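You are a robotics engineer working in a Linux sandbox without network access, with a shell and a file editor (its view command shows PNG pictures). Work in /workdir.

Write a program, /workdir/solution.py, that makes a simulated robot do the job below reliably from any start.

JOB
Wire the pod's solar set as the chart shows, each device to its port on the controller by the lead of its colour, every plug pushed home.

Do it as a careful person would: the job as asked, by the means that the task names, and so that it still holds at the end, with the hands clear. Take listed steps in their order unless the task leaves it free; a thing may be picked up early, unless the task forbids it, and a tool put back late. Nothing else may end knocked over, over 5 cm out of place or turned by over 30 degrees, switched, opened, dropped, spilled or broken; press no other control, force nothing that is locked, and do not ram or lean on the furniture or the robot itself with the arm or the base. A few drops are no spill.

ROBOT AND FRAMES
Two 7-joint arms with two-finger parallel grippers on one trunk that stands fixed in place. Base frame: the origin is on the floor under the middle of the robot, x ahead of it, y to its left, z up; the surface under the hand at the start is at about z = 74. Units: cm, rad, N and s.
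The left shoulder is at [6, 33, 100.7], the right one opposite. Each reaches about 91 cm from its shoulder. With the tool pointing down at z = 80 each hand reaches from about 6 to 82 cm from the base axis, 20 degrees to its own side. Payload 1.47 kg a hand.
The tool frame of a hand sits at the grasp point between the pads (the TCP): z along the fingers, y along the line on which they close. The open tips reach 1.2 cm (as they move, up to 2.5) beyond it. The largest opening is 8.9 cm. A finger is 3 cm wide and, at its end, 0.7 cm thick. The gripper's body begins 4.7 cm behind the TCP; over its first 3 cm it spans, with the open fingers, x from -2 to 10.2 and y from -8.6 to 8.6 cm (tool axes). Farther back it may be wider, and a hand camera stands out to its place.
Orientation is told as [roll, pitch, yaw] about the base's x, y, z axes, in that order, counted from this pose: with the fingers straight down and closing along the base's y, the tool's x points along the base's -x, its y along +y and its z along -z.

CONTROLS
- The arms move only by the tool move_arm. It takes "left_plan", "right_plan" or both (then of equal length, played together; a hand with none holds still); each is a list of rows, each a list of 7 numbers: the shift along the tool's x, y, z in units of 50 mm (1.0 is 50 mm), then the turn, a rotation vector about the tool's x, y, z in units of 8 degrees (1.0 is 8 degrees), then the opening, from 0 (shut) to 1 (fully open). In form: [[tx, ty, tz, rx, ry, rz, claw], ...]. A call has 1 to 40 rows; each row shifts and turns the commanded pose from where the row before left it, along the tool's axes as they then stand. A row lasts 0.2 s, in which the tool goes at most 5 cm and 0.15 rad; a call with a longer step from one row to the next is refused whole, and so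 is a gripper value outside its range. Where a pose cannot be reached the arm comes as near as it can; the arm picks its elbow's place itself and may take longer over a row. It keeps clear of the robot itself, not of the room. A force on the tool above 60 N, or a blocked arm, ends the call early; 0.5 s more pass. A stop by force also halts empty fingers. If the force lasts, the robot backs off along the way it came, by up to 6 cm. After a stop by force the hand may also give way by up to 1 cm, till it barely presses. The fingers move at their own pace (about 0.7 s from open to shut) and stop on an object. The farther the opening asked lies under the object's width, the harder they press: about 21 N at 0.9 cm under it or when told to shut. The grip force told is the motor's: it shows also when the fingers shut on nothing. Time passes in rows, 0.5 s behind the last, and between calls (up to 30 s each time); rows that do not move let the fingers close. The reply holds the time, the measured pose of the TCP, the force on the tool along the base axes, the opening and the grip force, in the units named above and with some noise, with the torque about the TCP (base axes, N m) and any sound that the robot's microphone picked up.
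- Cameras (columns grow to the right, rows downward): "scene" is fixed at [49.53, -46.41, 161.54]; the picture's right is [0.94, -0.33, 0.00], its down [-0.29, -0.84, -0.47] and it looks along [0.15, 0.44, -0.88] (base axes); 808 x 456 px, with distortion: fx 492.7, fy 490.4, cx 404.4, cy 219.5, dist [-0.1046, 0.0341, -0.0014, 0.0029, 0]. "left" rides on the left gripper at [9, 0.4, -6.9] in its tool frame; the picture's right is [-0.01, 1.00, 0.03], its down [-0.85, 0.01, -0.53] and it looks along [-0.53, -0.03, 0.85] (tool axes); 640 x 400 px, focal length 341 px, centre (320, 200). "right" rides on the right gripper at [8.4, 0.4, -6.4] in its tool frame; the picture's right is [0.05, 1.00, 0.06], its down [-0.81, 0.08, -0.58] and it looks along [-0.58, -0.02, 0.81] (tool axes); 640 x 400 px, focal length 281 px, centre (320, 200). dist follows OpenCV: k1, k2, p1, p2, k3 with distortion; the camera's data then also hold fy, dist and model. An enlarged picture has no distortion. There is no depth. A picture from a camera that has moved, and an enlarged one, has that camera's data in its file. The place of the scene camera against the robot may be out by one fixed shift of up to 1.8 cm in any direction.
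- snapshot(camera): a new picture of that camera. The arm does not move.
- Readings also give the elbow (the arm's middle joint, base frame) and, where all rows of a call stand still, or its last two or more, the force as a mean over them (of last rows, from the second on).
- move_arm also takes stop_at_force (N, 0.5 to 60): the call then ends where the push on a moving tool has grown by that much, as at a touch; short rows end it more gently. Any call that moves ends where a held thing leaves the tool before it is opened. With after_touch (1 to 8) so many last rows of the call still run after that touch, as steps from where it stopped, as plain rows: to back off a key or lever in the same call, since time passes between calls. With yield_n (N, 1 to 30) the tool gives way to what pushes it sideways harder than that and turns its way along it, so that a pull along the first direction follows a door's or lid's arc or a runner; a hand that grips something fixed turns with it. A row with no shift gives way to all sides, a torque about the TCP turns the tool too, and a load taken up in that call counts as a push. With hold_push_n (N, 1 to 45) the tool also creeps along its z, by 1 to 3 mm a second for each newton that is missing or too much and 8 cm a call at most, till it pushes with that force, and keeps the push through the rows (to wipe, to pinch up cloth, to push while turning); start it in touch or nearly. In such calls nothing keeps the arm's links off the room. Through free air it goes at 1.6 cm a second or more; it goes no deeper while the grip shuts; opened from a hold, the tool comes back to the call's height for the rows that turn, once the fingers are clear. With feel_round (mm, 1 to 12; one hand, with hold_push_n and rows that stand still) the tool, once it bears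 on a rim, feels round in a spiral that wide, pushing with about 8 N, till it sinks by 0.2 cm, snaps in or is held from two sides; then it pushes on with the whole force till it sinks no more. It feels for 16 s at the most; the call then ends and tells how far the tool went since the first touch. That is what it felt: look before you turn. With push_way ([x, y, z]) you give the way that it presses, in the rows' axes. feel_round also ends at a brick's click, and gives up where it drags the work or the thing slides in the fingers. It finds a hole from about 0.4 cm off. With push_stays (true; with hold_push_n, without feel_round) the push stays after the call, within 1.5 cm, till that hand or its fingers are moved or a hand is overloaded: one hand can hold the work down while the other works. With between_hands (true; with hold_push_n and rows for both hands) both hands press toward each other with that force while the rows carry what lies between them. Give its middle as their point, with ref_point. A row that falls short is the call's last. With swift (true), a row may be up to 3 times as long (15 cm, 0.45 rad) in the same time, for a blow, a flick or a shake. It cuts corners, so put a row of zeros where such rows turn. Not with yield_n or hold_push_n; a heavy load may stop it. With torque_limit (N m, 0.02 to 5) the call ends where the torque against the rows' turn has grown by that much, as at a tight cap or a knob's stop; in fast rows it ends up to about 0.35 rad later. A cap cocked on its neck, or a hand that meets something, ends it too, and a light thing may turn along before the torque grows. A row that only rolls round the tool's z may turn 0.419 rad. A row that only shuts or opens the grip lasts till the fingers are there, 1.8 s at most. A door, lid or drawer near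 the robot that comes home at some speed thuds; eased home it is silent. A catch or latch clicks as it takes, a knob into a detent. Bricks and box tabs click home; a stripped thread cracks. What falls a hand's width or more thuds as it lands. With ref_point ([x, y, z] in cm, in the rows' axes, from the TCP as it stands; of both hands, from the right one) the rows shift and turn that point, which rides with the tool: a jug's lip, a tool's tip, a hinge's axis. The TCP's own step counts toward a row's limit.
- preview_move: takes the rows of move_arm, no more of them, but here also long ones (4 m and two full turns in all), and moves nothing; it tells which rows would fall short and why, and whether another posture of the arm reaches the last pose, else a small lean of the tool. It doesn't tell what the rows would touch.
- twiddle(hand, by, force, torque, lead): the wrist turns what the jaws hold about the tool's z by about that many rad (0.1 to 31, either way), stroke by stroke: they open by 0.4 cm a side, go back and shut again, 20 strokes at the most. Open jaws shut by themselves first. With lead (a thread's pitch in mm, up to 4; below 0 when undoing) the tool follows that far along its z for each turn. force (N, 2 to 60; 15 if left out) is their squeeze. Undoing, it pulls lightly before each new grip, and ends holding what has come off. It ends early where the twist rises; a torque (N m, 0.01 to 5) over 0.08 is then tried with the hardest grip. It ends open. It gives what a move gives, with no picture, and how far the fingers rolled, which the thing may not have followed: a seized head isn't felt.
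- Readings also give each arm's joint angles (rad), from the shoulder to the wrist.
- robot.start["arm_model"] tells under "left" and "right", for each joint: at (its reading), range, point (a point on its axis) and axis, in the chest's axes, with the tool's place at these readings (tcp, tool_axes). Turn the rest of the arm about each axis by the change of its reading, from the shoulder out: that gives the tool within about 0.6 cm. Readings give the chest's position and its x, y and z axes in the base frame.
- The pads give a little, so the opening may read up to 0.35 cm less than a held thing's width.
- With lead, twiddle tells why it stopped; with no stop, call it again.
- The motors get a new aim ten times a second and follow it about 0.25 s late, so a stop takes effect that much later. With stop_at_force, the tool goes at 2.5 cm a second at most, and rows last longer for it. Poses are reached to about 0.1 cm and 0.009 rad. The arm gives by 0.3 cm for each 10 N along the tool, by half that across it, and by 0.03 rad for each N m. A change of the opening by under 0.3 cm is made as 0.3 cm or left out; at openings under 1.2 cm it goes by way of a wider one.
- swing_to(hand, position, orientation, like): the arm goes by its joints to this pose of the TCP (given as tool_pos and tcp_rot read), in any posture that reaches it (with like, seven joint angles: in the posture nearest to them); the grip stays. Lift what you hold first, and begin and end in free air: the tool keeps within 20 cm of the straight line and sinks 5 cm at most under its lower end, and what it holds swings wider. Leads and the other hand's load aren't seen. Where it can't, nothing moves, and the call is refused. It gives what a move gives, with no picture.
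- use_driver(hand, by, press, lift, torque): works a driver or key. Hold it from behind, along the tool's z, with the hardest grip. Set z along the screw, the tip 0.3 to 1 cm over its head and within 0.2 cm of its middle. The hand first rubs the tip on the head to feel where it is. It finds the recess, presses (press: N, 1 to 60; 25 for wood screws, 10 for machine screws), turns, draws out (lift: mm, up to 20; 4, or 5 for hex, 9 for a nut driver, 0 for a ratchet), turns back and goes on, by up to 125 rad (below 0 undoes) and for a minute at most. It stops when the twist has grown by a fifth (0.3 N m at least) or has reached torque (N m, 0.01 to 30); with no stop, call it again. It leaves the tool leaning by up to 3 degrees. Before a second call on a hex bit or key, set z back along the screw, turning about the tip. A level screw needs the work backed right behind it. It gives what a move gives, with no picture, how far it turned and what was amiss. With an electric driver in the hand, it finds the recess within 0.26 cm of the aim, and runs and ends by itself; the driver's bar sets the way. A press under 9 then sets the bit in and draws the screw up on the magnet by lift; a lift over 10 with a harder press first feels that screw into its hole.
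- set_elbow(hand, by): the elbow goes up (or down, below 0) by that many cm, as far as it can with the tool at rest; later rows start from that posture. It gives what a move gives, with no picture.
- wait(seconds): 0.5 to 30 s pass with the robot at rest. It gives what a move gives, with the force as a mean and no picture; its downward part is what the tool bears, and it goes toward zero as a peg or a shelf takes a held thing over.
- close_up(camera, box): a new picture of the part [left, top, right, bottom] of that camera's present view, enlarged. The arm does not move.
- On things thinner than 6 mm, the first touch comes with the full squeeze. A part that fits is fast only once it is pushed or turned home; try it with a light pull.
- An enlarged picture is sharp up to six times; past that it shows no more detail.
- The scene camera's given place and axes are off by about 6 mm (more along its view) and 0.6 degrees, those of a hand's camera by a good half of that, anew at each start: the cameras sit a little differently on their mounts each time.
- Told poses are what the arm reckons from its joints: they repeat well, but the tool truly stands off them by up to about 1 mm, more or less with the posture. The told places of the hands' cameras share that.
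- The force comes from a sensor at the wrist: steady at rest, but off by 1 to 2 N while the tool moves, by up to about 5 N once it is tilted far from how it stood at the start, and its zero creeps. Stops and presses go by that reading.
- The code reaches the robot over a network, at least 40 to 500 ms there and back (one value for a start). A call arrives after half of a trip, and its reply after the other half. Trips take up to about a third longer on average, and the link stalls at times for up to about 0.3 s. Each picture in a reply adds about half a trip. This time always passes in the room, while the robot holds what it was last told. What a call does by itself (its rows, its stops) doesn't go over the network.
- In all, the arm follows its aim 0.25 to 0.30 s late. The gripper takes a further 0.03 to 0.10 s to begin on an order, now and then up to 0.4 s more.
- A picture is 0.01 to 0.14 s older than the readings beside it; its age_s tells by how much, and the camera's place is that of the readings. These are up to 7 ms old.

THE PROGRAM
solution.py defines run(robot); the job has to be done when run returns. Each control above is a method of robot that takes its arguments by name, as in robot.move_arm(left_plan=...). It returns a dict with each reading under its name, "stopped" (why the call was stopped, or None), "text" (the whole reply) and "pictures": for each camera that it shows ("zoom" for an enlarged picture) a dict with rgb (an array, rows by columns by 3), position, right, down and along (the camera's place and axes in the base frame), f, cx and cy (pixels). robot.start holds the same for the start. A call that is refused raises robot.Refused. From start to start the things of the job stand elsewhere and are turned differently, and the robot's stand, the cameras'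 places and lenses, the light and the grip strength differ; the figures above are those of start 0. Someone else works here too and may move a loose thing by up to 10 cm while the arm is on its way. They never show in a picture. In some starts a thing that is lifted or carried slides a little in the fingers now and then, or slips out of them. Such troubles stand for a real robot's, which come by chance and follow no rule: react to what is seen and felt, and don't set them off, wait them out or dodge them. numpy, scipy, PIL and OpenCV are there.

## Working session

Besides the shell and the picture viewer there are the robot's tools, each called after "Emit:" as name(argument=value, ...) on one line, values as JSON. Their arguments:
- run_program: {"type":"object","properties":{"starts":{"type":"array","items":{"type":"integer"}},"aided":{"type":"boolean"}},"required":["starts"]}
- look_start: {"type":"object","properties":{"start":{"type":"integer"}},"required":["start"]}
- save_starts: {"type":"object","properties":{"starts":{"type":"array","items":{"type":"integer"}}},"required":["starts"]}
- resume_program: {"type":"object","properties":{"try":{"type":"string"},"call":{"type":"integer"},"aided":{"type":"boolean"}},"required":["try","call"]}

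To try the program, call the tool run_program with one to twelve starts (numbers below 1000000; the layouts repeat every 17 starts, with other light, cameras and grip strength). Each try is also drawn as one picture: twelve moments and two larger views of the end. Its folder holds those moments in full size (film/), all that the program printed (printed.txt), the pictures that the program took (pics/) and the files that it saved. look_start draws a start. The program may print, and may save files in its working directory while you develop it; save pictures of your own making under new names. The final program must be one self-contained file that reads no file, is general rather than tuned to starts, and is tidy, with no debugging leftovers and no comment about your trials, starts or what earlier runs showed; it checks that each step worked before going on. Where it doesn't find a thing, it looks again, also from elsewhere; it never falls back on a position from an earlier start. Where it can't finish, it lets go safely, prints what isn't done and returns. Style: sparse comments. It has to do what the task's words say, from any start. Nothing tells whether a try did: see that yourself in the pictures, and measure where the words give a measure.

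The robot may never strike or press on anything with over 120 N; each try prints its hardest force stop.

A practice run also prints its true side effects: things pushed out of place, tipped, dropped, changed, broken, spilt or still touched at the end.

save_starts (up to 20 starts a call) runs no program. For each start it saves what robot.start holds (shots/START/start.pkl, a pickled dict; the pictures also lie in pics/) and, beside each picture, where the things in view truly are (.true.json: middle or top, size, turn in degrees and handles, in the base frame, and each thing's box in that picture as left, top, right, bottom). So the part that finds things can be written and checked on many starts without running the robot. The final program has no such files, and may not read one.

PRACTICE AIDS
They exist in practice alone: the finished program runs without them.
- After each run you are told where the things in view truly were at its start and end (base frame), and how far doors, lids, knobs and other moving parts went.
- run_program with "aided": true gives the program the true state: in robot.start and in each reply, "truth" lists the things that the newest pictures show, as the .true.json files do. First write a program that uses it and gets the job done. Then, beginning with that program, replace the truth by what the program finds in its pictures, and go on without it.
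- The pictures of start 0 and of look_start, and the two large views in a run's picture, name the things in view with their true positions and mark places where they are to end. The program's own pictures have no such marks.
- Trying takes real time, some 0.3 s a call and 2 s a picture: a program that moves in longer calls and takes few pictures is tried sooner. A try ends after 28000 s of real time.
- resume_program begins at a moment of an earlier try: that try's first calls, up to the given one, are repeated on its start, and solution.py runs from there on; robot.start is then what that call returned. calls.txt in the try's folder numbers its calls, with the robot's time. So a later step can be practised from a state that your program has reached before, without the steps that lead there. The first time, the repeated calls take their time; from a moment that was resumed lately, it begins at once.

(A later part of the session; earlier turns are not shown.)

Emit:
run_program(starts=[34,36,37,38,42,47], aided=true)

```text
start 34: the program crashed; ended at 54 s after 43 calls; force stops 0; side effects: none; picture: runs/013_start34/film.png
truly, at the start (base frame, cm): yellow lead middle [49.5, -6.1, 74.4]; yellow plug middle [54.4, 17.1, 74.7], turned 166.0 degrees; yellow plug middle [45.9, -29.6, 74.7], turned -11.0 degrees; red lead middle [63.0, 15.0, 74.3]; red plug middle [66.8, 37.5, 74.7], turned -17.0 degrees; red plug middle [64.2, -8.0, 74.7], turned 175.0 degrees; purple lead middle [49.7, 2.2, 74.4]; purple plug middle [54.8, 25.4, 74.7], turned -19.0 degrees; purple plug middle [48.5, -21.4, 74.7], turned -173.0 degrees; blue lead middle [59.0, -10.2, 74.3]; blue plug middle [64.8, 13.0, 74.7], turned -165.0 degrees; blue plug middle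 [53.3, -33.4, 74.7], turned 52.0 degrees; green lead middle [58.4, 12.2, 74.3]; green plug middle [61.7, 35.9, 74.7], turned 18.0 degrees; green plug middle [55.6, -11.6, 74.7], turned -3.0 degrees; water bottle middle [41.5, -46.5, 84.0], turned -101.0 degrees
truly, at the end (base frame, cm): yellow lead middle [49.5, -6.1, 74.4]; yellow plug middle [54.4, 17.1, 74.7], turned 166.0 degrees; yellow plug middle [45.9, -29.6, 74.7], turned -11.0 degrees; red lead middle [63.0, 15.0, 74.3]; red plug middle [66.8, 37.5, 74.7], turned -17.0 degrees; red plug middle [64.2, -8.0, 74.7], turned 175.0 degrees; purple lead middle [49.7, 2.2, 74.4]; purple plug middle [54.8, 25.4, 74.7], turned -19.0 degrees; purple plug middle [48.5, -21.4, 74.7], turned -173.0 degrees; blue lead middle [59.0, -10.2, 74.3]; blue plug middle [64.8, 13.0, 74.7], turned -165.0 degrees; blue plug middle [53.3, -33.4, 74.7], turned 52.0 degrees; green lead middle [58.4, 12.2, 74.3]; green plug middle [61.7, 35.9, 74.7], turned 18.0 degrees; green plug middle [55.6, -11.6, 74.7], turned -3.0 degrees; water bottle middle [41.5, -46.5, 84.0], turned -101.0 degrees
Traceback (most recent call last):
  File "solution.py", line 1038, in run
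    job.work()
    ~~~~~~~~^^
  File "solution.py", line 853, in work
    self.wire(colour)
    ~~~~~~~~~^^^^^^^^
  File "solution.py", line 863, in wire
    self.connect(plug, k, [self.board.sockets[j] for j in ends if j in self.home], failures)
    ~~~~~~~~~~~~^^^^^^^^^^^^^^^^^^^^^^^^^^^^^^^^^^^^^^^^^^^^^^^^^^^^^^^^^^^^^^^^^^^^^^^^^^^^
  File "solution.py", line 940, in connect
    plug, clutter = self.look_closely(hand, plug)
                    ~~~~~~~~~~~~~~~~~^^^^^^^^^^^^
  File "solution.py", line 932, in look_closely
    return plug, Clutter(self.board, [view], plug, Grid(np.r_[plug.centre[:2], near[2]], 6, 6, 8))
                 ~~~~~~~^^^^^^^^^^^^^^^^^^^^^^^^^^^^^^^^^^^^^^^^^^^^^^^^^^^^^^^^^^^^^^^^^^^^^^^^^^
  File "solution.py", line 702, in __init__
    lead &= ~plug.covers(points, 0.25)
             ^^^^^^^^^^^
AttributeError: 'Plug' object has no attribute 'covers'

start 36: the program crashed; ended at 60 s after 44 calls; force stops 0; side effects: none; picture: runs/013_start36/film.png
truly, at the start (base frame, cm): yellow lead middle [41.5, -9.7, 74.7]; yellow plug middle [44.5, 12.3, 74.9], turned -42.0 degrees; yellow plug middle [47.4, -32.5, 74.9], turned -159.0 degrees; red lead middle [62.7, 11.0, 74.5]; red plug middle [65.8, 34.7, 74.9], turned 170.0 degrees; red plug middle [59.6, -12.8, 74.9], turned -7.0 degrees; purple lead middle [45.3, -2.3, 74.5]; purple plug middle [48.3, 21.4, 74.9], turned 13.0 degrees; purple plug middle [42.3, -26.0, 74.9], turned 162.0 degrees; blue lead middle [52.2, -10.9, 74.5]; blue plug middle [55.3, 11.2, 74.9], turned -155.0 degrees; blue plug middle [54.7, -33.2, 74.9], turned 25.0 degrees; green lead middle [58.8, 3.5, 74.5]; green plug middle [58.6, 27.5, 74.9], turned 23.0 degrees; green plug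 middle [59.4, -20.4, 74.9], turned 170.0 degrees; chutney jar middle [41.9, 38.8, 79.0], turned -125.0 degrees
truly, at the end (base frame, cm): yellow lead middle [41.5, -9.7, 74.7]; yellow plug middle [44.5, 12.3, 74.9], turned -42.0 degrees; yellow plug middle [47.4, -32.5, 74.9], turned -159.0 degrees; red lead middle [62.7, 11.0, 74.5]; red plug middle [65.8, 34.7, 74.9], turned 170.0 degrees; red plug middle [59.6, -12.8, 74.9], turned -7.0 degrees; purple lead middle [45.3, -2.3, 74.5]; purple plug middle [48.3, 21.4, 74.9], turned 13.0 degrees; purple plug middle [42.3, -26.0, 74.9], turned 162.0 degrees; blue lead middle [52.2, -10.9, 74.5]; blue plug middle [55.3, 11.2, 74.9], turned -155.0 degrees; blue plug middle [54.7, -33.2, 74.9], turned 25.0 degrees; green lead middle [58.8, 3.5, 74.5]; green plug middle [58.6, 27.5, 74.9], turned 23.0 degrees; green plug middle [59.4, -20.4, 74.9], turned 170.0 degrees; chutney jar middle [41.9, 38.8, 79.0], turned -125.0 degrees
Traceback (most recent call last):
  File "solution.py", line 1038, in run
    job.work()
    ~~~~~~~~^^
  File "solution.py", line 853, in work
    self.wire(colour)
    ~~~~~~~~~^^^^^^^^
  File "solution.py", line 863, in wire
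    self.connect(plug, k, [self.board.sockets[j] for j in ends if j in self.home], failures)
    ~~~~~~~~~~~~^^^^^^^^^^^^^^^^^^^^^^^^^^^^^^^^^^^^^^^^^^^^^^^^^^^^^^^^^^^^^^^^^^^^^^^^^^^^
  File "solution.py", line 940, in connect
    plug, clutter = self.look_closely(hand, plug)
                    ~~~~~~~~~~~~~~~~~^^^^^^^^^^^^
  File "solution.py", line 932, in look_closely
    return plug, Clutter(self.board, [view], plug, Grid(np.r_[plug.centre[:2], near[2]], 6, 6, 8))
                 ~~~~~~~^^^^^^^^^^^^^^^^^^^^^^^^^^^^^^^^^^^^^^^^^^^^^^^^^^^^^^^^^^^^^^^^^^^^^^^^^^
  File "solution.py", line 702, in __init__
    lead &= ~plug.covers(points, 0.25)
             ^^^^^^^^^^^
AttributeError: 'Plug' object has no attribute 'covers'

start 37: the program crashed; ended at 61 s after 44 calls; force stops 0; side effects: none; picture: runs/013_start37/film.png
truly, at the start (base frame, cm): yellow lead middle [41.5, -10.8, 73.6]; yellow plug middle [54.7, 8.4, 73.9], turned -52.0 degrees; yellow plug middle [40.4, -31.6, 73.8], turned -130.0 degrees; red lead middle [63.0, 5.7, 73.5]; red plug middle [63.3, 29.6, 73.8], turned 1.0 degrees; red plug middle [63.5, -18.2, 74.2], turned 171.0 degrees; purple lead middle [49.5, -1.1, 73.6]; purple plug middle [51.5, 20.3, 73.8], turned -37.0 degrees; purple plug middle [46.4, -22.7, 73.8], turned 148.0 degrees; blue lead middle [62.7, -22.7, 73.5]; blue plug middle [55.8, -1.1, 73.8], turned -134.0 degrees; blue plug middle [63.2, -46.6, 73.8], turned 1.0 degrees; green lead middle [52.6, -7.3, 73.7]; green plug middle [54.5, 15.8, 73.8], turned 158.0 degrees; green plug middle [57.3, -30.5, 73.8], turned 16.0 degrees; baked bean tin middle [37.4, -50.9, 78.6], turned 50.0 degrees
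truly, at the end (base frame, cm): yellow lead middle [41.5, -10.8, 73.6]; yellow plug middle [54.7, 8.4, 73.9], turned -52.0 degrees; yellow plug middle [40.4, -31.6, 73.8], turned -130.0 degrees; red lead middle [63.0, 5.7, 73.5]; red plug middle [63.3, 29.6, 73.8], turned 1.0 degrees; red plug middle [63.5, -18.2, 74.2], turned 171.0 degrees; purple lead middle [49.5, -1.1, 73.6]; purple plug middle [51.5, 20.3, 73.8], turned -37.0 degrees; purple plug middle [46.4, -22.7, 73.8], turned 148.0 degrees; blue lead middle [62.7, -22.7, 73.5]; blue plug middle [55.8, -1.1, 73.8], turned -134.0 degrees; blue plug middle [63.2, -46.6, 73.8], turned 1.0 degrees; green lead middle [52.6, -7.3, 73.7]; green plug middle [54.5, 15.8, 73.8], turned 158.0 degrees; green plug middle [57.3, -30.5, 73.8], turned 16.0 degrees; baked bean tin middle [37.4, -50.9, 78.6], turned 50.0 degrees
Traceback (most recent call last):
  File "solution.py", line 1038, in run
    job.work()
    ~~~~~~~~^^
  File "solution.py", line 853, in work
    self.wire(colour)
    ~~~~~~~~~^^^^^^^^
  File "solution.py", line 863, in wire
    self.connect(plug, k, [self.board.sockets[j] for j in ends if j in self.home], failures)
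    ~~~~~~~~~~~~^^^^^^^^^^^^^^^^^^^^^^^^^^^^^^^^^^^^^^^^^^^^^^^^^^^^^^^^^^^^^^^^^^^^^^^^^^^^
  File "solution.py", line 940, in connect
    plug, clutter = self.look_closely(hand, plug)
                    ~~~~~~~~~~~~~~~~~^^^^^^^^^^^^
  File "solution.py", line 932, in look_closely
    return plug, Clutter(self.board, [view], plug, Grid(np.r_[plug.centre[:2], near[2]], 6, 6, 8))
                 ~~~~~~~^^^^^^^^^^^^^^^^^^^^^^^^^^^^^^^^^^^^^^^^^^^^^^^^^^^^^^^^^^^^^^^^^^^^^^^^^^
  File "solution.py", line 702, in __init__
    lead &= ~plug.covers(points, 0.25)
             ^^^^^^^^^^^
AttributeError: 'Plug' object has no attribute 'covers'

start 38: the program crashed; ended at 64 s after 47 calls; force stops 0; side effects: none; picture: runs/013_start38/film.png
truly, at the start (base frame, cm): yellow lead middle [52.5, -0.5, 74.4]; yellow plug middle [52.4, 23.3, 74.7], turned 176.0 degrees; yellow plug middle [47.0, -23.0, 74.7], turned -33.0 degrees; red lead middle [66.3, 14.3, 74.3]; red plug middle [64.5, 38.1, 74.7], turned 24.0 degrees; red plug middle [66.7, -9.7, 74.7], turned 175.0 degrees; purple lead middle [55.9, 14.4, 74.4]; purple plug middle [61.1, 36.3, 74.7], turned -38.0 degrees; purple plug middle [46.2, -7.1, 74.7], turned 158.0 degrees; blue lead middle [62.9, -1.4, 74.4]; blue plug middle [55.7, 20.6, 74.7], turned 35.0 degrees; blue plug middle [58.4, -22.7, 74.7], turned -60.0 degrees; green lead middle [59.9, 4.8, 74.3]; green plug middle [64.9, 28.0, 74.7], turned 171.0 degrees; green plug middle [59.4, -18.9, 74.7], turned 5.0 degrees
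truly, at the end (base frame, cm): yellow lead middle [52.5, -0.5, 74.4]; yellow plug middle [52.4, 23.3, 74.7], turned 176.0 degrees; yellow plug middle [47.0, -23.0, 74.7], turned -33.0 degrees; red lead middle [66.3, 14.3, 74.3]; red plug middle [64.5, 38.1, 74.7], turned 24.0 degrees; red plug middle [66.7, -9.7, 74.7], turned 175.0 degrees; purple lead middle [55.9, 14.4, 74.4]; purple plug middle [61.1, 36.3, 74.7], turned -38.0 degrees; purple plug middle [46.2, -7.1, 74.7], turned 158.0 degrees; blue lead middle [62.9, -1.4, 74.4]; blue plug middle [55.7, 20.6, 74.7], turned 35.0 degrees; blue plug middle [58.4, -22.7, 74.7], turned -60.0 degrees; green lead middle [59.9, 4.8, 74.3]; green plug middle [64.9, 28.0, 74.7], turned 171.0 degrees; green plug middle [59.4, -18.9, 74.7], turned 5.0 degrees; tea caddy middle [54.3, 58.5, 81.0], turned -127.0 degrees
Traceback (most recent call last):
  File "solution.py", line 1038, in run
    job.work()
    ~~~~~~~~^^
  File "solution.py", line 853, in work
    self.wire(colour)
    ~~~~~~~~~^^^^^^^^
  File "solution.py", line 863, in wire
    self.connect(plug, k, [self.board.sockets[j] for j in ends if j in self.home], failures)
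    ~~~~~~~~~~~~^^^^^^^^^^^^^^^^^^^^^^^^^^^^^^^^^^^^^^^^^^^^^^^^^^^^^^^^^^^^^^^^^^^^^^^^^^^^
  File "solution.py", line 940, in connect
    plug, clutter = self.look_closely(hand, plug)
                    ~~~~~~~~~~~~~~~~~^^^^^^^^^^^^
  File "solution.py", line 932, in look_closely
    return plug, Clutter(self.board, [view], plug, Grid(np.r_[plug.centre[:2], near[2]], 6, 6, 8))
                 ~~~~~~~^^^^^^^^^^^^^^^^^^^^^^^^^^^^^^^^^^^^^^^^^^^^^^^^^^^^^^^^^^^^^^^^^^^^^^^^^^
  File "solution.py", line 702, in __init__
    lead &= ~plug.covers(points, 0.25)
             ^^^^^^^^^^^
AttributeError: 'Plug' object has no attribute 'covers'

start 42: the program crashed; ended at 57 s after 43 calls; force stops 0; side effects: none; picture: runs/013_start42/film.png
truly, at the start (base frame, cm): yellow lead middle [55.5, -10.8, 73.8]; yellow plug middle [56.0, 13.0, 74.2], turned -4.0 degrees; yellow plug middle [58.7, -34.3, 74.2], turned 177.0 degrees; red lead middle [63.1, 10.2, 73.8]; red plug middle [58.8, 33.7, 74.2], turned 13.0 degrees; red plug middle [66.6, -13.6, 74.2], turned -168.0 degrees; purple lead middle [44.8, 16.8, 73.8]; purple plug middle [53.0, 35.2, 74.1], turned -59.0 degrees; purple plug middle [52.2, -4.1, 74.1], turned -149.0 degrees; blue lead middle [59.0, -14.0, 73.9]; blue plug middle [56.6, 8.7, 74.2], turned -17.0 degrees; blue plug middle [69.1, -35.4, 74.1], turned -154.0 degrees; green lead middle [64.7, -3.9, 74.2]; green plug middle [57.8, 19.0, 74.2], turned -167.0 degrees; green plug middle [68.8, -27.0, 74.3], turned -33.0 degrees
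truly, at the end (base frame, cm): yellow lead middle [55.5, -10.8, 73.8]; yellow plug middle [56.0, 13.0, 74.2], turned -4.0 degrees; yellow plug middle [58.7, -34.3, 74.2], turned 177.0 degrees; red lead middle [63.1, 10.2, 73.8]; red plug middle [58.8, 33.7, 74.2], turned 13.0 degrees; red plug middle [66.6, -13.6, 74.2], turned -168.0 degrees; purple lead middle [44.8, 16.8, 73.8]; purple plug middle [53.0, 35.2, 74.1], turned -59.0 degrees; purple plug middle [52.2, -4.1, 74.1], turned -149.0 degrees; blue lead middle [59.0, -14.0, 73.9]; blue plug middle [56.6, 8.7, 74.2], turned -17.0 degrees; blue plug middle [69.1, -35.4, 74.1], turned -154.0 degrees; green lead middle [64.7, -3.9, 74.2]; green plug middle [57.8, 19.0, 74.2], turned -167.0 degrees; green plug middle [68.8, -27.0, 74.3], turned -33.0 degrees
Traceback (most recent call last):
  File "solution.py", line 1038, in run
    job.work()
    ~~~~~~~~^^
  File "solution.py", line 853, in work
    self.wire(colour)
    ~~~~~~~~~^^^^^^^^
  File "solution.py", line 863, in wire
    self.connect(plug, k, [self.board.sockets[j] for j in ends if j in self.home], failures)
    ~~~~~~~~~~~~^^^^^^^^^^^^^^^^^^^^^^^^^^^^^^^^^^^^^^^^^^^^^^^^^^^^^^^^^^^^^^^^^^^^^^^^^^^^
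  File "solution.py", line 940, in connect
    plug, clutter = self.look_closely(hand, plug)
                    ~~~~~~~~~~~~~~~~~^^^^^^^^^^^^
  File "solution.py", line 932, in look_closely
    return plug, Clutter(self.board, [view], plug, Grid(np.r_[plug.centre[:2], near[2]], 6, 6, 8))
                 ~~~~~~~^^^^^^^^^^^^^^^^^^^^^^^^^^^^^^^^^^^^^^^^^^^^^^^^^^^^^^^^^^^^^^^^^^^^^^^^^^
  File "solution.py", line 702, in __init__
    lead &= ~plug.covers(points, 0.25)
             ^^^^^^^^^^^
AttributeError: 'Plug' object has no attribute 'covers'

start 47: the program crashed; ended at 70 s after 45 calls; force stops 0; side effects: none; picture: runs/013_start47/film.png
truly, at the start (base frame, cm): yellow lead middle [60.2, -14.8, 74.7]; yellow plug middle [68.5, 7.3, 75.0], turned -17.0 degrees; yellow plug middle [59.1, -37.4, 75.0], turned -157.0 degrees; red lead middle [66.4, -6.5, 74.6]; red plug middle [67.2, 17.4, 75.0], turned 3.0 degrees; red plug middle [65.7, -30.5, 75.0], turned 7.0 degrees; purple lead middle [59.8, 1.5, 74.7]; purple plug middle [62.8, 24.6, 75.0], turned 167.0 degrees; purple plug middle [47.7, -16.9, 75.0], turned -21.0 degrees; blue lead middle [66.7, -28.0, 74.6]; blue plug middle [68.1, -4.1, 75.0], turned 159.0 degrees; blue plug middle [65.2, -51.9, 75.0], turned 44.0 degrees; green lead middle [56.5, -5.5, 74.6]; green plug middle [55.4, 18.2, 75.0], turned 51.0 degrees; green plug middle [52.9, -28.8, 75.0], turned -18.0 degrees
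truly, at the end (base frame, cm): yellow lead middle [60.2, -14.8, 74.7]; yellow plug middle [68.5, 7.3, 75.0], turned -17.0 degrees; yellow plug middle [59.1, -37.4, 75.0], turned -157.0 degrees; red lead middle [66.4, -6.5, 74.6]; red plug middle [67.2, 17.4, 75.0], turned 3.0 degrees; red plug middle [65.7, -30.5, 75.0], turned 7.0 degrees; purple lead middle [59.8, 1.5, 74.7]; purple plug middle [62.8, 24.6, 75.0], turned 167.0 degrees; purple plug middle [47.7, -16.9, 75.0], turned -21.0 degrees; blue lead middle [66.7, -28.0, 74.6]; blue plug middle [68.1, -4.1, 75.0], turned 159.0 degrees; blue plug middle [65.2, -51.9, 75.0], turned 44.0 degrees; green lead middle [56.5, -5.5, 74.6]; green plug middle [55.4, 18.2, 75.0], turned 51.0 degrees; green plug middle [52.9, -28.8, 75.0], turned -18.0 degrees; tea caddy middle [53.5, 46.1, 81.3], turned -173.0 degrees
truly, parts that move: electrical kit case lid turns from 0 (shut) to 105 (open) degrees: -0 at the start, -0 to -0 on the way, -0 at the end
Traceback (most recent call last):
  File "solution.py", line 1038, in run
    job.work()
    ~~~~~~~~^^
  File "solution.py", line 853, in work
    self.wire(colour)
    ~~~~~~~~~^^^^^^^^
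  File "solution.py", line 863, in wire
    self.connect(plug, k, [self.board.sockets[j] for j in ends if j in self.home], failures)
    ~~~~~~~~~~~~^^^^^^^^^^^^^^^^^^^^^^^^^^^^^^^^^^^^^^^^^^^^^^^^^^^^^^^^^^^^^^^^^^^^^^^^^^^^
  File "solution.py", line 940, in connect
    plug, clutter = self.look_closely(hand, plug)
                    ~~~~~~~~~~~~~~~~~^^^^^^^^^^^^
  File "solution.py", line 932, in look_closely
    return plug, Clutter(self.board, [view], plug, Grid(np.r_[plug.centre[:2], near[2]], 6, 6, 8))
                 ~~~~~~~^^^^^^^^^^^^^^^^^^^^^^^^^^^^^^^^^^^^^^^^^^^^^^^^^^^^^^^^^^^^^^^^^^^^^^^^^^
  File "solution.py", line 702, in __init__
    lead &= ~plug.covers(points, 0.25)
             ^^^^^^^^^^^
AttributeError: 'Plug' object has no attribute 'covers'
```

```bash
cd /workdir && wc -l src/*.py && cat build.py
```

```text
  100 src/a_view.py
   39 src/b_board.py
  177 src/c_hand.py
   93 src/d_survey.py
   45 src/dbg.py
  188 src/e_plug.py
  190 src/g_moves.py
  208 src/w_job.py
   67 src/x_aided.py
   12 src/x_data.py
   26 src/x_exp1.py
 1145 total
import sys,re,glob
parts=sys.argv[1:]
fs=['src/a_view.py','src/dbg.py']+sorted(glob.glob('src/[b-w]_*.py'))+parts
s=''.join(open(f).read() for f in fs)
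open('solution.py','w').write(s); open('head.py','w').write(s)
```

```bash
cd /workdir && cat src/a_view.py src/dbg.py src/b_board.py src/c_hand.py
```

```text
from itertools import islice

import cv2
import numpy as np
from scipy import ndimage
from scipy.optimize import least_squares
from scipy.spatial.transform import Rotation as Rot

UP = np.array([0.0, 0.0, 1.0])
SIDE = {"left": 1, "right": -1}


def unit(v):
    return v / np.linalg.norm(v)


def wrap(a):
    return (a + np.pi) % (2 * np.pi) - np.pi


def heading(a):
    return np.array([np.cos(a), np.sin(a), 0.0])


def bearing(v):
    return np.arctan2(v[1], v[0])


class View:
    """A picture with its camera; fix is the shift and turn that corrects the told mount."""

    def __init__(self, pic, fix=np.zeros(6)):
        self.pic = pic
        self.rgb = np.ascontiguousarray(pic["rgb"])
        axes = np.array([pic["right"], pic["down"], pic["along"]], float)
        self.eye = np.array(pic["position"], float) + fix[:3] @ axes
        self.axes = Rot.from_rotvec(fix[3:]).as_matrix() @ axes
        self.f = pic["f"]
        self.M = np.array([[self.f, 0, pic["cx"]], [0, pic.get("fy", self.f), pic["cy"]], [0, 0, 1]]) @ self.axes
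        self.size = np.array(self.rgb.shape[1::-1])

    def project(self, points):
        h = (np.asarray(points) - self.eye) @ self.M.T
        return h[..., :2] / np.maximum(h[..., 2:], 1e-3)

    def sees(self, points, margin=0):
        u = self.project(points)
        return np.all((u >= margin) & (u <= self.size - 1 - margin), -1)

    def ray(self, u):
        return unit(np.linalg.solve(self.M, [u[0], u[1], 1.0]))

    def on_level(self, u, z):
        d = self.ray(u)
        return self.eye + d * (z - self.eye[2]) / d[2]

    def flatten(self, grid, image=None):
        """The picture as it would lie on the grid's plane, and where it has content."""
        H = self.M @ np.column_stack([grid.ex, grid.ey, grid.origin - self.eye])
        image = self.rgb if image is None else image
        out = cv2.warpPerspective(image, H, grid.shape[::-1], flags=cv2.INTER_LINEAR | cv2.WARP_INVERSE_MAP,
                                  borderMode=cv2.BORDER_REPLICATE)
        return out, self.sees(grid.points())


class Grid:
    """A level raster as seen from above, with the heading `turn` upward; scale in cells per cm."""

    def __init__(self, centre, half_wide, half_deep, scale, turn=0.0):
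        self.scale = scale
        self.ex, self.ey = heading(turn - np.pi / 2) / scale, -heading(turn) / scale
        cols, rows = int(half_wide * scale), int(half_deep * scale)
        self.shape = (2 * rows + 1, 2 * cols + 1)
        self.origin = np.asarray(centre, float) - cols * self.ex - rows * self.ey

    def point(self, col, row):
        return self.origin + np.multiply.outer(col, self.ex) + np.multiply.outer(row, self.ey)

    def points(self):
        return self.point(*np.meshgrid(np.arange(self.shape[1]), np.arange(self.shape[0])))

    def cell(self, points):
        return (np.asarray(points) - self.origin) @ np.column_stack([self.ex, self.ey]) * self.scale ** 2


def grey(rgb):
    return cv2.cvtColor(rgb, cv2.COLOR_RGB2GRAY).astype(np.float32)


def peaks(score, least, apart):
    """Local maxima as (value, column, row), to a fraction of a cell, the highest first."""
    top = (score >= ndimage.maximum_filter(score, apart)) & (score > least)
    top[[0, -1]] = top[:, [0, -1]] = False
    found = []
    for r, c in zip(*np.nonzero(top)):
        shift = [0.5 * (b - a) / max(2 * m - a - b, 1e-9) for a, m, b in (score[r, c - 1:c + 2], score[r - 1:r + 2, c])]
        found.append((float(score[r, c]), c + shift[0], r + shift[1]))
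    return sorted(found, reverse=True)


import pickle, time, atexit, os
np.set_printoptions(precision=2, suppress=True, linewidth=220)
class DBG:
    n = 0; calls = 0; truth = None; t = 0; colour = None
    @staticmethod
    def first(): return pickle.load(open('/workdir/shots/0/start.pkl', 'rb'))
    @staticmethod
    def say(*a):
        with open('log.txt', 'a') as f: print('[%d]' % DBG.calls, *a, file=f)
    @staticmethod
    def reply(h, r, tag):
        DBG.say(tag, h.name[0].upper(), h.pos, np.degrees(h.angles).round(1), 'F', h.force, 'w', h.width, r[h.name + '_grasp_force'], 't', r['time_s'], 'q', h.joints)
        for l in r['text'].split('\n'):
            if not l.startswith(('left_', 'right_', 'time_s', 'chest')) and 'joints allow' not in l and 'so far' not in l: DBG.say('     >', l)
        if DBG.colour and h.opening == 0: DBG.plug(h, DBG.colour)
    @staticmethod
    def picture(h, view, tag, **more):
        name = 'p%04d_%s_%s' % (DBG.calls, h.name if h else 'scene', tag)
        d = {k: v for k, v in view.pic.items() if k != 'rgb'}
        if h: d.update(fix=h.fix, tool=(h.pos, h.R), width=h.width, cam=h.name)
        d.update(truth=DBG.truth, **more)
        cv2.imwrite(name + '.png', view.rgb[..., ::-1]); pickle.dump(d, open(name + '.pkl', 'wb'))
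    @staticmethod
    def scene(robot, point, radius, tag):
        if not hasattr(DBG, 'sc'): DBG.sc = View(robot.snapshot(camera='scene')['pictures']['scene'])
        view = DBG.sc
        share = np.clip(2 * radius * view.f / ((point - view.eye) @ view.axes[2]) / view.size[1], 1 / 7, 0.9)
        corner = np.clip(view.project(point) - share * view.size / 2, 0, (1 - share) * view.size)
        DBG.picture(None, View(robot.close_up(camera='scene', box=[int(v) for v in (*corner, *(corner + share * view.size))])['pictures']['zoom']), tag)
    @staticmethod
    def plug(h, colour):
        T = [t for t in DBG.truth or [] if t['name'] == colour + ' plug']
        if T:
            t = min(T, key=lambda t: np.linalg.norm(h.pos - t['centre']))
            DBG.say('   TRUE', t['centre'], 'tilt', t['tilt'], t['foot_top_z'], 'in tool', h.R.T @ (t['centre'] - h.pos))
class Counted:
    def __init__(s, r): s.r = r; s.start = r.start; s.Refused = r.Refused; DBG.truth = r.start.get('truth')
    def __getattr__(s, k):
        def f(**kw):
            DBG.calls += 1
            r = getattr(s.r, k)(**kw); DBG.truth = r.get('truth') or DBG.truth
            return r
        return f


def socket_scores(view, grid, ringed):
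    """How much each cell looks like a socket: a dark hole in white, on the controller within a ring."""
    image, seen = view.flatten(grid)
    n = int((1.25 if ringed else 0.7) * grid.scale)
    radius = np.hypot(*np.mgrid[-n:n + 1, -n:n + 1]) / grid.scale
    pattern = ((radius > 0.33) & ((radius < 1.0) | (not ringed))).astype(np.float32)
    pattern = cv2.GaussianBlur(pattern, (0, 0), 0.07 * grid.scale)
    image = np.pad(grey(image), n, "edge")
    score = cv2.matchTemplate(image, pattern, cv2.TM_CCOEFF_NORMED)
    return score * ndimage.minimum_filter(seen, 2 * n + 1)


def find_ports(view, z):
    """The controller's five ports from left to right, or None."""
    grid = Grid([68, view.eye[1] / 2, z], 34, 18, 8)
    found = peaks(socket_scores(view, grid, True), 0.5, 15)[:25]
    points = np.array([grid.point(c, r) for _, c, r in found])
    best = (0, None)
    for first in points:
        for last in points:
            span = first - last
            if not 14 < np.linalg.norm(span) < 20 or span[1] < 2 * abs(span[0]):
                continue
            miss = np.linalg.norm(points[:, None] - np.linspace(first, last, 5), axis=2)
            total = sum(found[i][0] for i in miss.argmin(0))
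            if miss.min(0).max() < 0.25 and total > max(best[0], 3.3):
                best = (total, points[miss.argmin(0)])
    return best[1]


def find_hole(view, guess, reach, least=0.8):
    """The middle of the socket's hole near guess, on guess's level, or None."""
    grid = Grid(guess, reach + 0.8, reach + 0.8, 20)
    for _, c, r in peaks(socket_scores(view, grid, False), least, 9):
        if np.linalg.norm(grid.point(c, r) - guess) < reach:
            return grid.point(c, r)
    return None


TOOL_DOWN = np.diag([-1.0, 1.0, -1.0])
WIDEST = 8.9


def attitude(turn, tilt):
    """Tool axes with the camera toward the heading `turn` and the fingers raised that way by `tilt`."""
    c, s, ct, st = np.cos(turn), np.sin(turn), np.cos(tilt), np.sin(tilt)
    return np.array([[ct * c, s, st * c], [ct * s, -c, st * s], [st, 0, -ct]])


def spin(vector):
    return cv2.Rodrigues(np.asarray(vector, float))[0]


def turn_vector(matrix):
    return Rot.from_matrix(matrix).as_rotvec()


class Setback(Exception):
    """A step that didn't work."""


class Hand:
    def __init__(self, robot, name):
        self.robot, self.name, self.side = robot, name, SIDE[name]
        if "arm_model" not in robot.start: robot.start.update({k: v for k, v in DBG.first().items() if k in ("arm_model",)})  #DBG
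        self.model = {key: np.array(value, float) for key, value in robot.start["arm_model"][name].items()}
        self.chest = np.array(robot.start["chest position"], float)
        self.shoulder = self.chest + self.model["point"][0]
        self.fix = np.zeros(6)
        self.read(robot.start)
        self.aim = (self.pos, self.R)
        self.opening = self.width
        self.mount = None

    def read(self, reply, tag=""):
        self.pos = np.array(reply[self.name + "_tool_pos"], float)
        self.R = Rot.from_euler("xyz", reply[self.name + "_tcp_rot"]).as_matrix() @ TOOL_DOWN
        self.force = np.array(reply[self.name + "_contact_force"], float)
        self.width = reply[self.name + "_width"]
        self.joints = np.array(reply[self.name + "_joint angles"], float)
        self.text = reply["text"]
        if reply["stopped"] or "out of reach" in self.text:
            self.aim = (self.pos, self.R)
        DBG.reply(self, reply, tag)  #DBG
        return reply["stopped"]

    @property
    def angles(self):
        return np.arctan2(self.R[0, 1], -self.R[1, 1]), np.arctan2(self.R[2, 0], -self.R[2, 2])

    def chain(self, q):
        """Points and axes of the joints, and the tool's place and axes, at the joint angles q."""
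        m = self.model
        R, t = np.eye(3), self.chest
        points, axes = [], []
        for point, axis, angle in zip(m["point"], m["axis"], q - m["at"]):
            points.append(R @ point + t)
            axes.append(R @ axis)
            R = R @ spin(axis * angle)
            t = points[-1] - R @ point
        return np.array(points), np.array(axes), R @ m["tcp"] + t, R @ m["tool_axes"].T

    def posture(self, pos, R):
        """Joint angles for a pose with the elbow up and the wrist well bent, or None."""
        for twist in (0.0, -1.8):
            q = np.array([-self.side * bearing(pos - self.shoulder), 0.2, 0.2, 1.8, twist, 1.2, 0.0])
            _, axes, _, now = self.chain(q)
            q[6] = axes[6] @ turn_vector(R @ now.T)
            free = [0, 1, 3, 4, 5, 6]
            for _ in range(25):
                points, axes, tcp, now = self.chain(q)
                miss = np.r_[(pos - tcp) / 30, turn_vector(R @ now.T)]
                if np.abs(miss).max() < 1e-3:
                    break
                J = np.c_[np.cross(axes, tcp - points) / 30, axes][free].T
                step = np.linalg.solve(J.T @ J + 1e-3 * np.eye(6), J.T @ miss)
                q[free] += step * min(1, 0.5 / np.abs(step).max())
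            q = wrap(q)
            if np.abs(miss).max() < 1e-3 and 0.55 < q[3] < 3.0 and -2.75 < q[4] < 1.3 and q[5] > 0.3 and abs(q[6]) < 2.9:
                return q
        return None

    def swing(self, pos, R):
        like = self.posture(pos, R)
        if like is None:
            raise Setback(f"the {self.name} hand can't reach there")
        try:
            reply = self.robot.swing_to(hand=self.name, position=[float(v) for v in pos], like=like.tolist(),
                                        orientation=Rot.from_matrix(R @ TOOL_DOWN).as_euler("xyz").tolist())
        except self.robot.Refused as refusal:
            raise Setback(str(refusal))
        self.aim = (pos, R)
        if self.read(reply, "swing"):
            raise Setback(f"the {self.name} arm was stopped")

    def travel(self, pos, R, halvings=2):
        """Swings there, in parts where one swing would stray from the straight line."""
        like = self.posture(pos, R)
        if like is not None and halvings:
            middle = (self.pos + pos) / 2
            _, _, strayed, middle_R = self.chain((self.joints + like) / 2)
            if np.linalg.norm(strayed - middle) > 3 and self.posture(middle, middle_R) is not None:
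                self.travel(middle, middle_R, halvings - 1)
                return self.travel(pos, R, halvings - 1)
        self.swing(pos, R)

    def rows(self, way, step, turn):
        (pos, R), rows = self.aim, []
        for goal, goal_R in way:
            shift, twist = goal - pos, turn_vector(R.T @ goal_R)
            n = int(np.ceil(max(np.linalg.norm(shift) / step, np.linalg.norm(twist) / turn, 1)))
            for _ in range(n):
                rows.append([*(R.T @ shift / n / 5), *(np.degrees(twist) / n / 8)])
                R = R @ spin(twist / n)
            pos = goal
        return rows

    def play(self, rows, **options):
        plan = [[float(v) for v in row] + [float(min(self.opening / WIDEST, 1))] for row in rows]
        for i in range(0, len(plan), 40):
            try:
                stopped = self.read(self.robot.move_arm(**{self.name + "_plan": plan[i:i + 40]}, **options))
            except self.robot.Refused as refusal:
                raise Setback(str(refusal))
            if stopped:
                return stopped
        return None

    def move(self, *way, step=3.0, turn=0.12, settle=0, **options):
        """Goes straight from pose to pose; tells why it was stopped, if it was."""
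        rows = self.rows(way, step, turn) + [[0] * 6] * settle
        self.aim = way[-1]
        return self.play(rows, **options)

    def go(self, *way, **options):
        """A move that has to get there."""
        stopped = self.move(*way, **options)
        if stopped or np.linalg.norm(self.pos - way[-1][0]) > 1.5:
            raise Setback(f"the {self.name} hand didn't get there: {stopped}")

    def rest(self, rows=3, **options):
        return self.play([[0] * 6] * rows, **options)

    def grip(self, opening):
        self.opening = opening
        self.rest()

    def look(self, tag=""):
        view = View(self.robot.snapshot(camera=self.name)["pictures"][self.name], self.fix)
        self.mount = (view.pic, self.pos, self.R)
        DBG.picture(self, view, tag)  #DBG
        return view

    def view_from(self, pos, R):
        """The camera's geometry with the tool at that pose."""
        pic, pos_then, R_then = self.mount
        change = R @ R_then.T
        moved = {key: change @ pic[key] for key in ("right", "down", "along")}
        return View({**pic, **moved, "position": pos + change @ (pic["position"] - pos_then)}, self.fix)

    def zoom(self, point, radius, tag=""):
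        """An enlarged picture of what lies within radius of point."""
        view = self.view_from(self.pos, self.R)
        share = np.clip(2 * radius * view.f / ((point - view.eye) @ view.axes[2]) / view.size[1], 1 / 6, 0.9)
        corner = np.clip(view.project(point) - share * view.size / 2, 0, (1 - share) * view.size)
        box = [int(v) for v in (*corner, *(corner + share * view.size))]
        view = View(self.robot.close_up(camera=self.name, box=box)["pictures"]["zoom"], self.fix)
        DBG.picture(self, view, tag)  #DBG
        return view

    def facing(self, target, R, distance, above=0.12):
        """The tool's place from which the camera has target at that distance, clear of the fingers."""
        view = self.view_from(np.zeros(3), R)
        return target - view.eye - distance * unit(view.axes[2] - above * view.axes[1])
```

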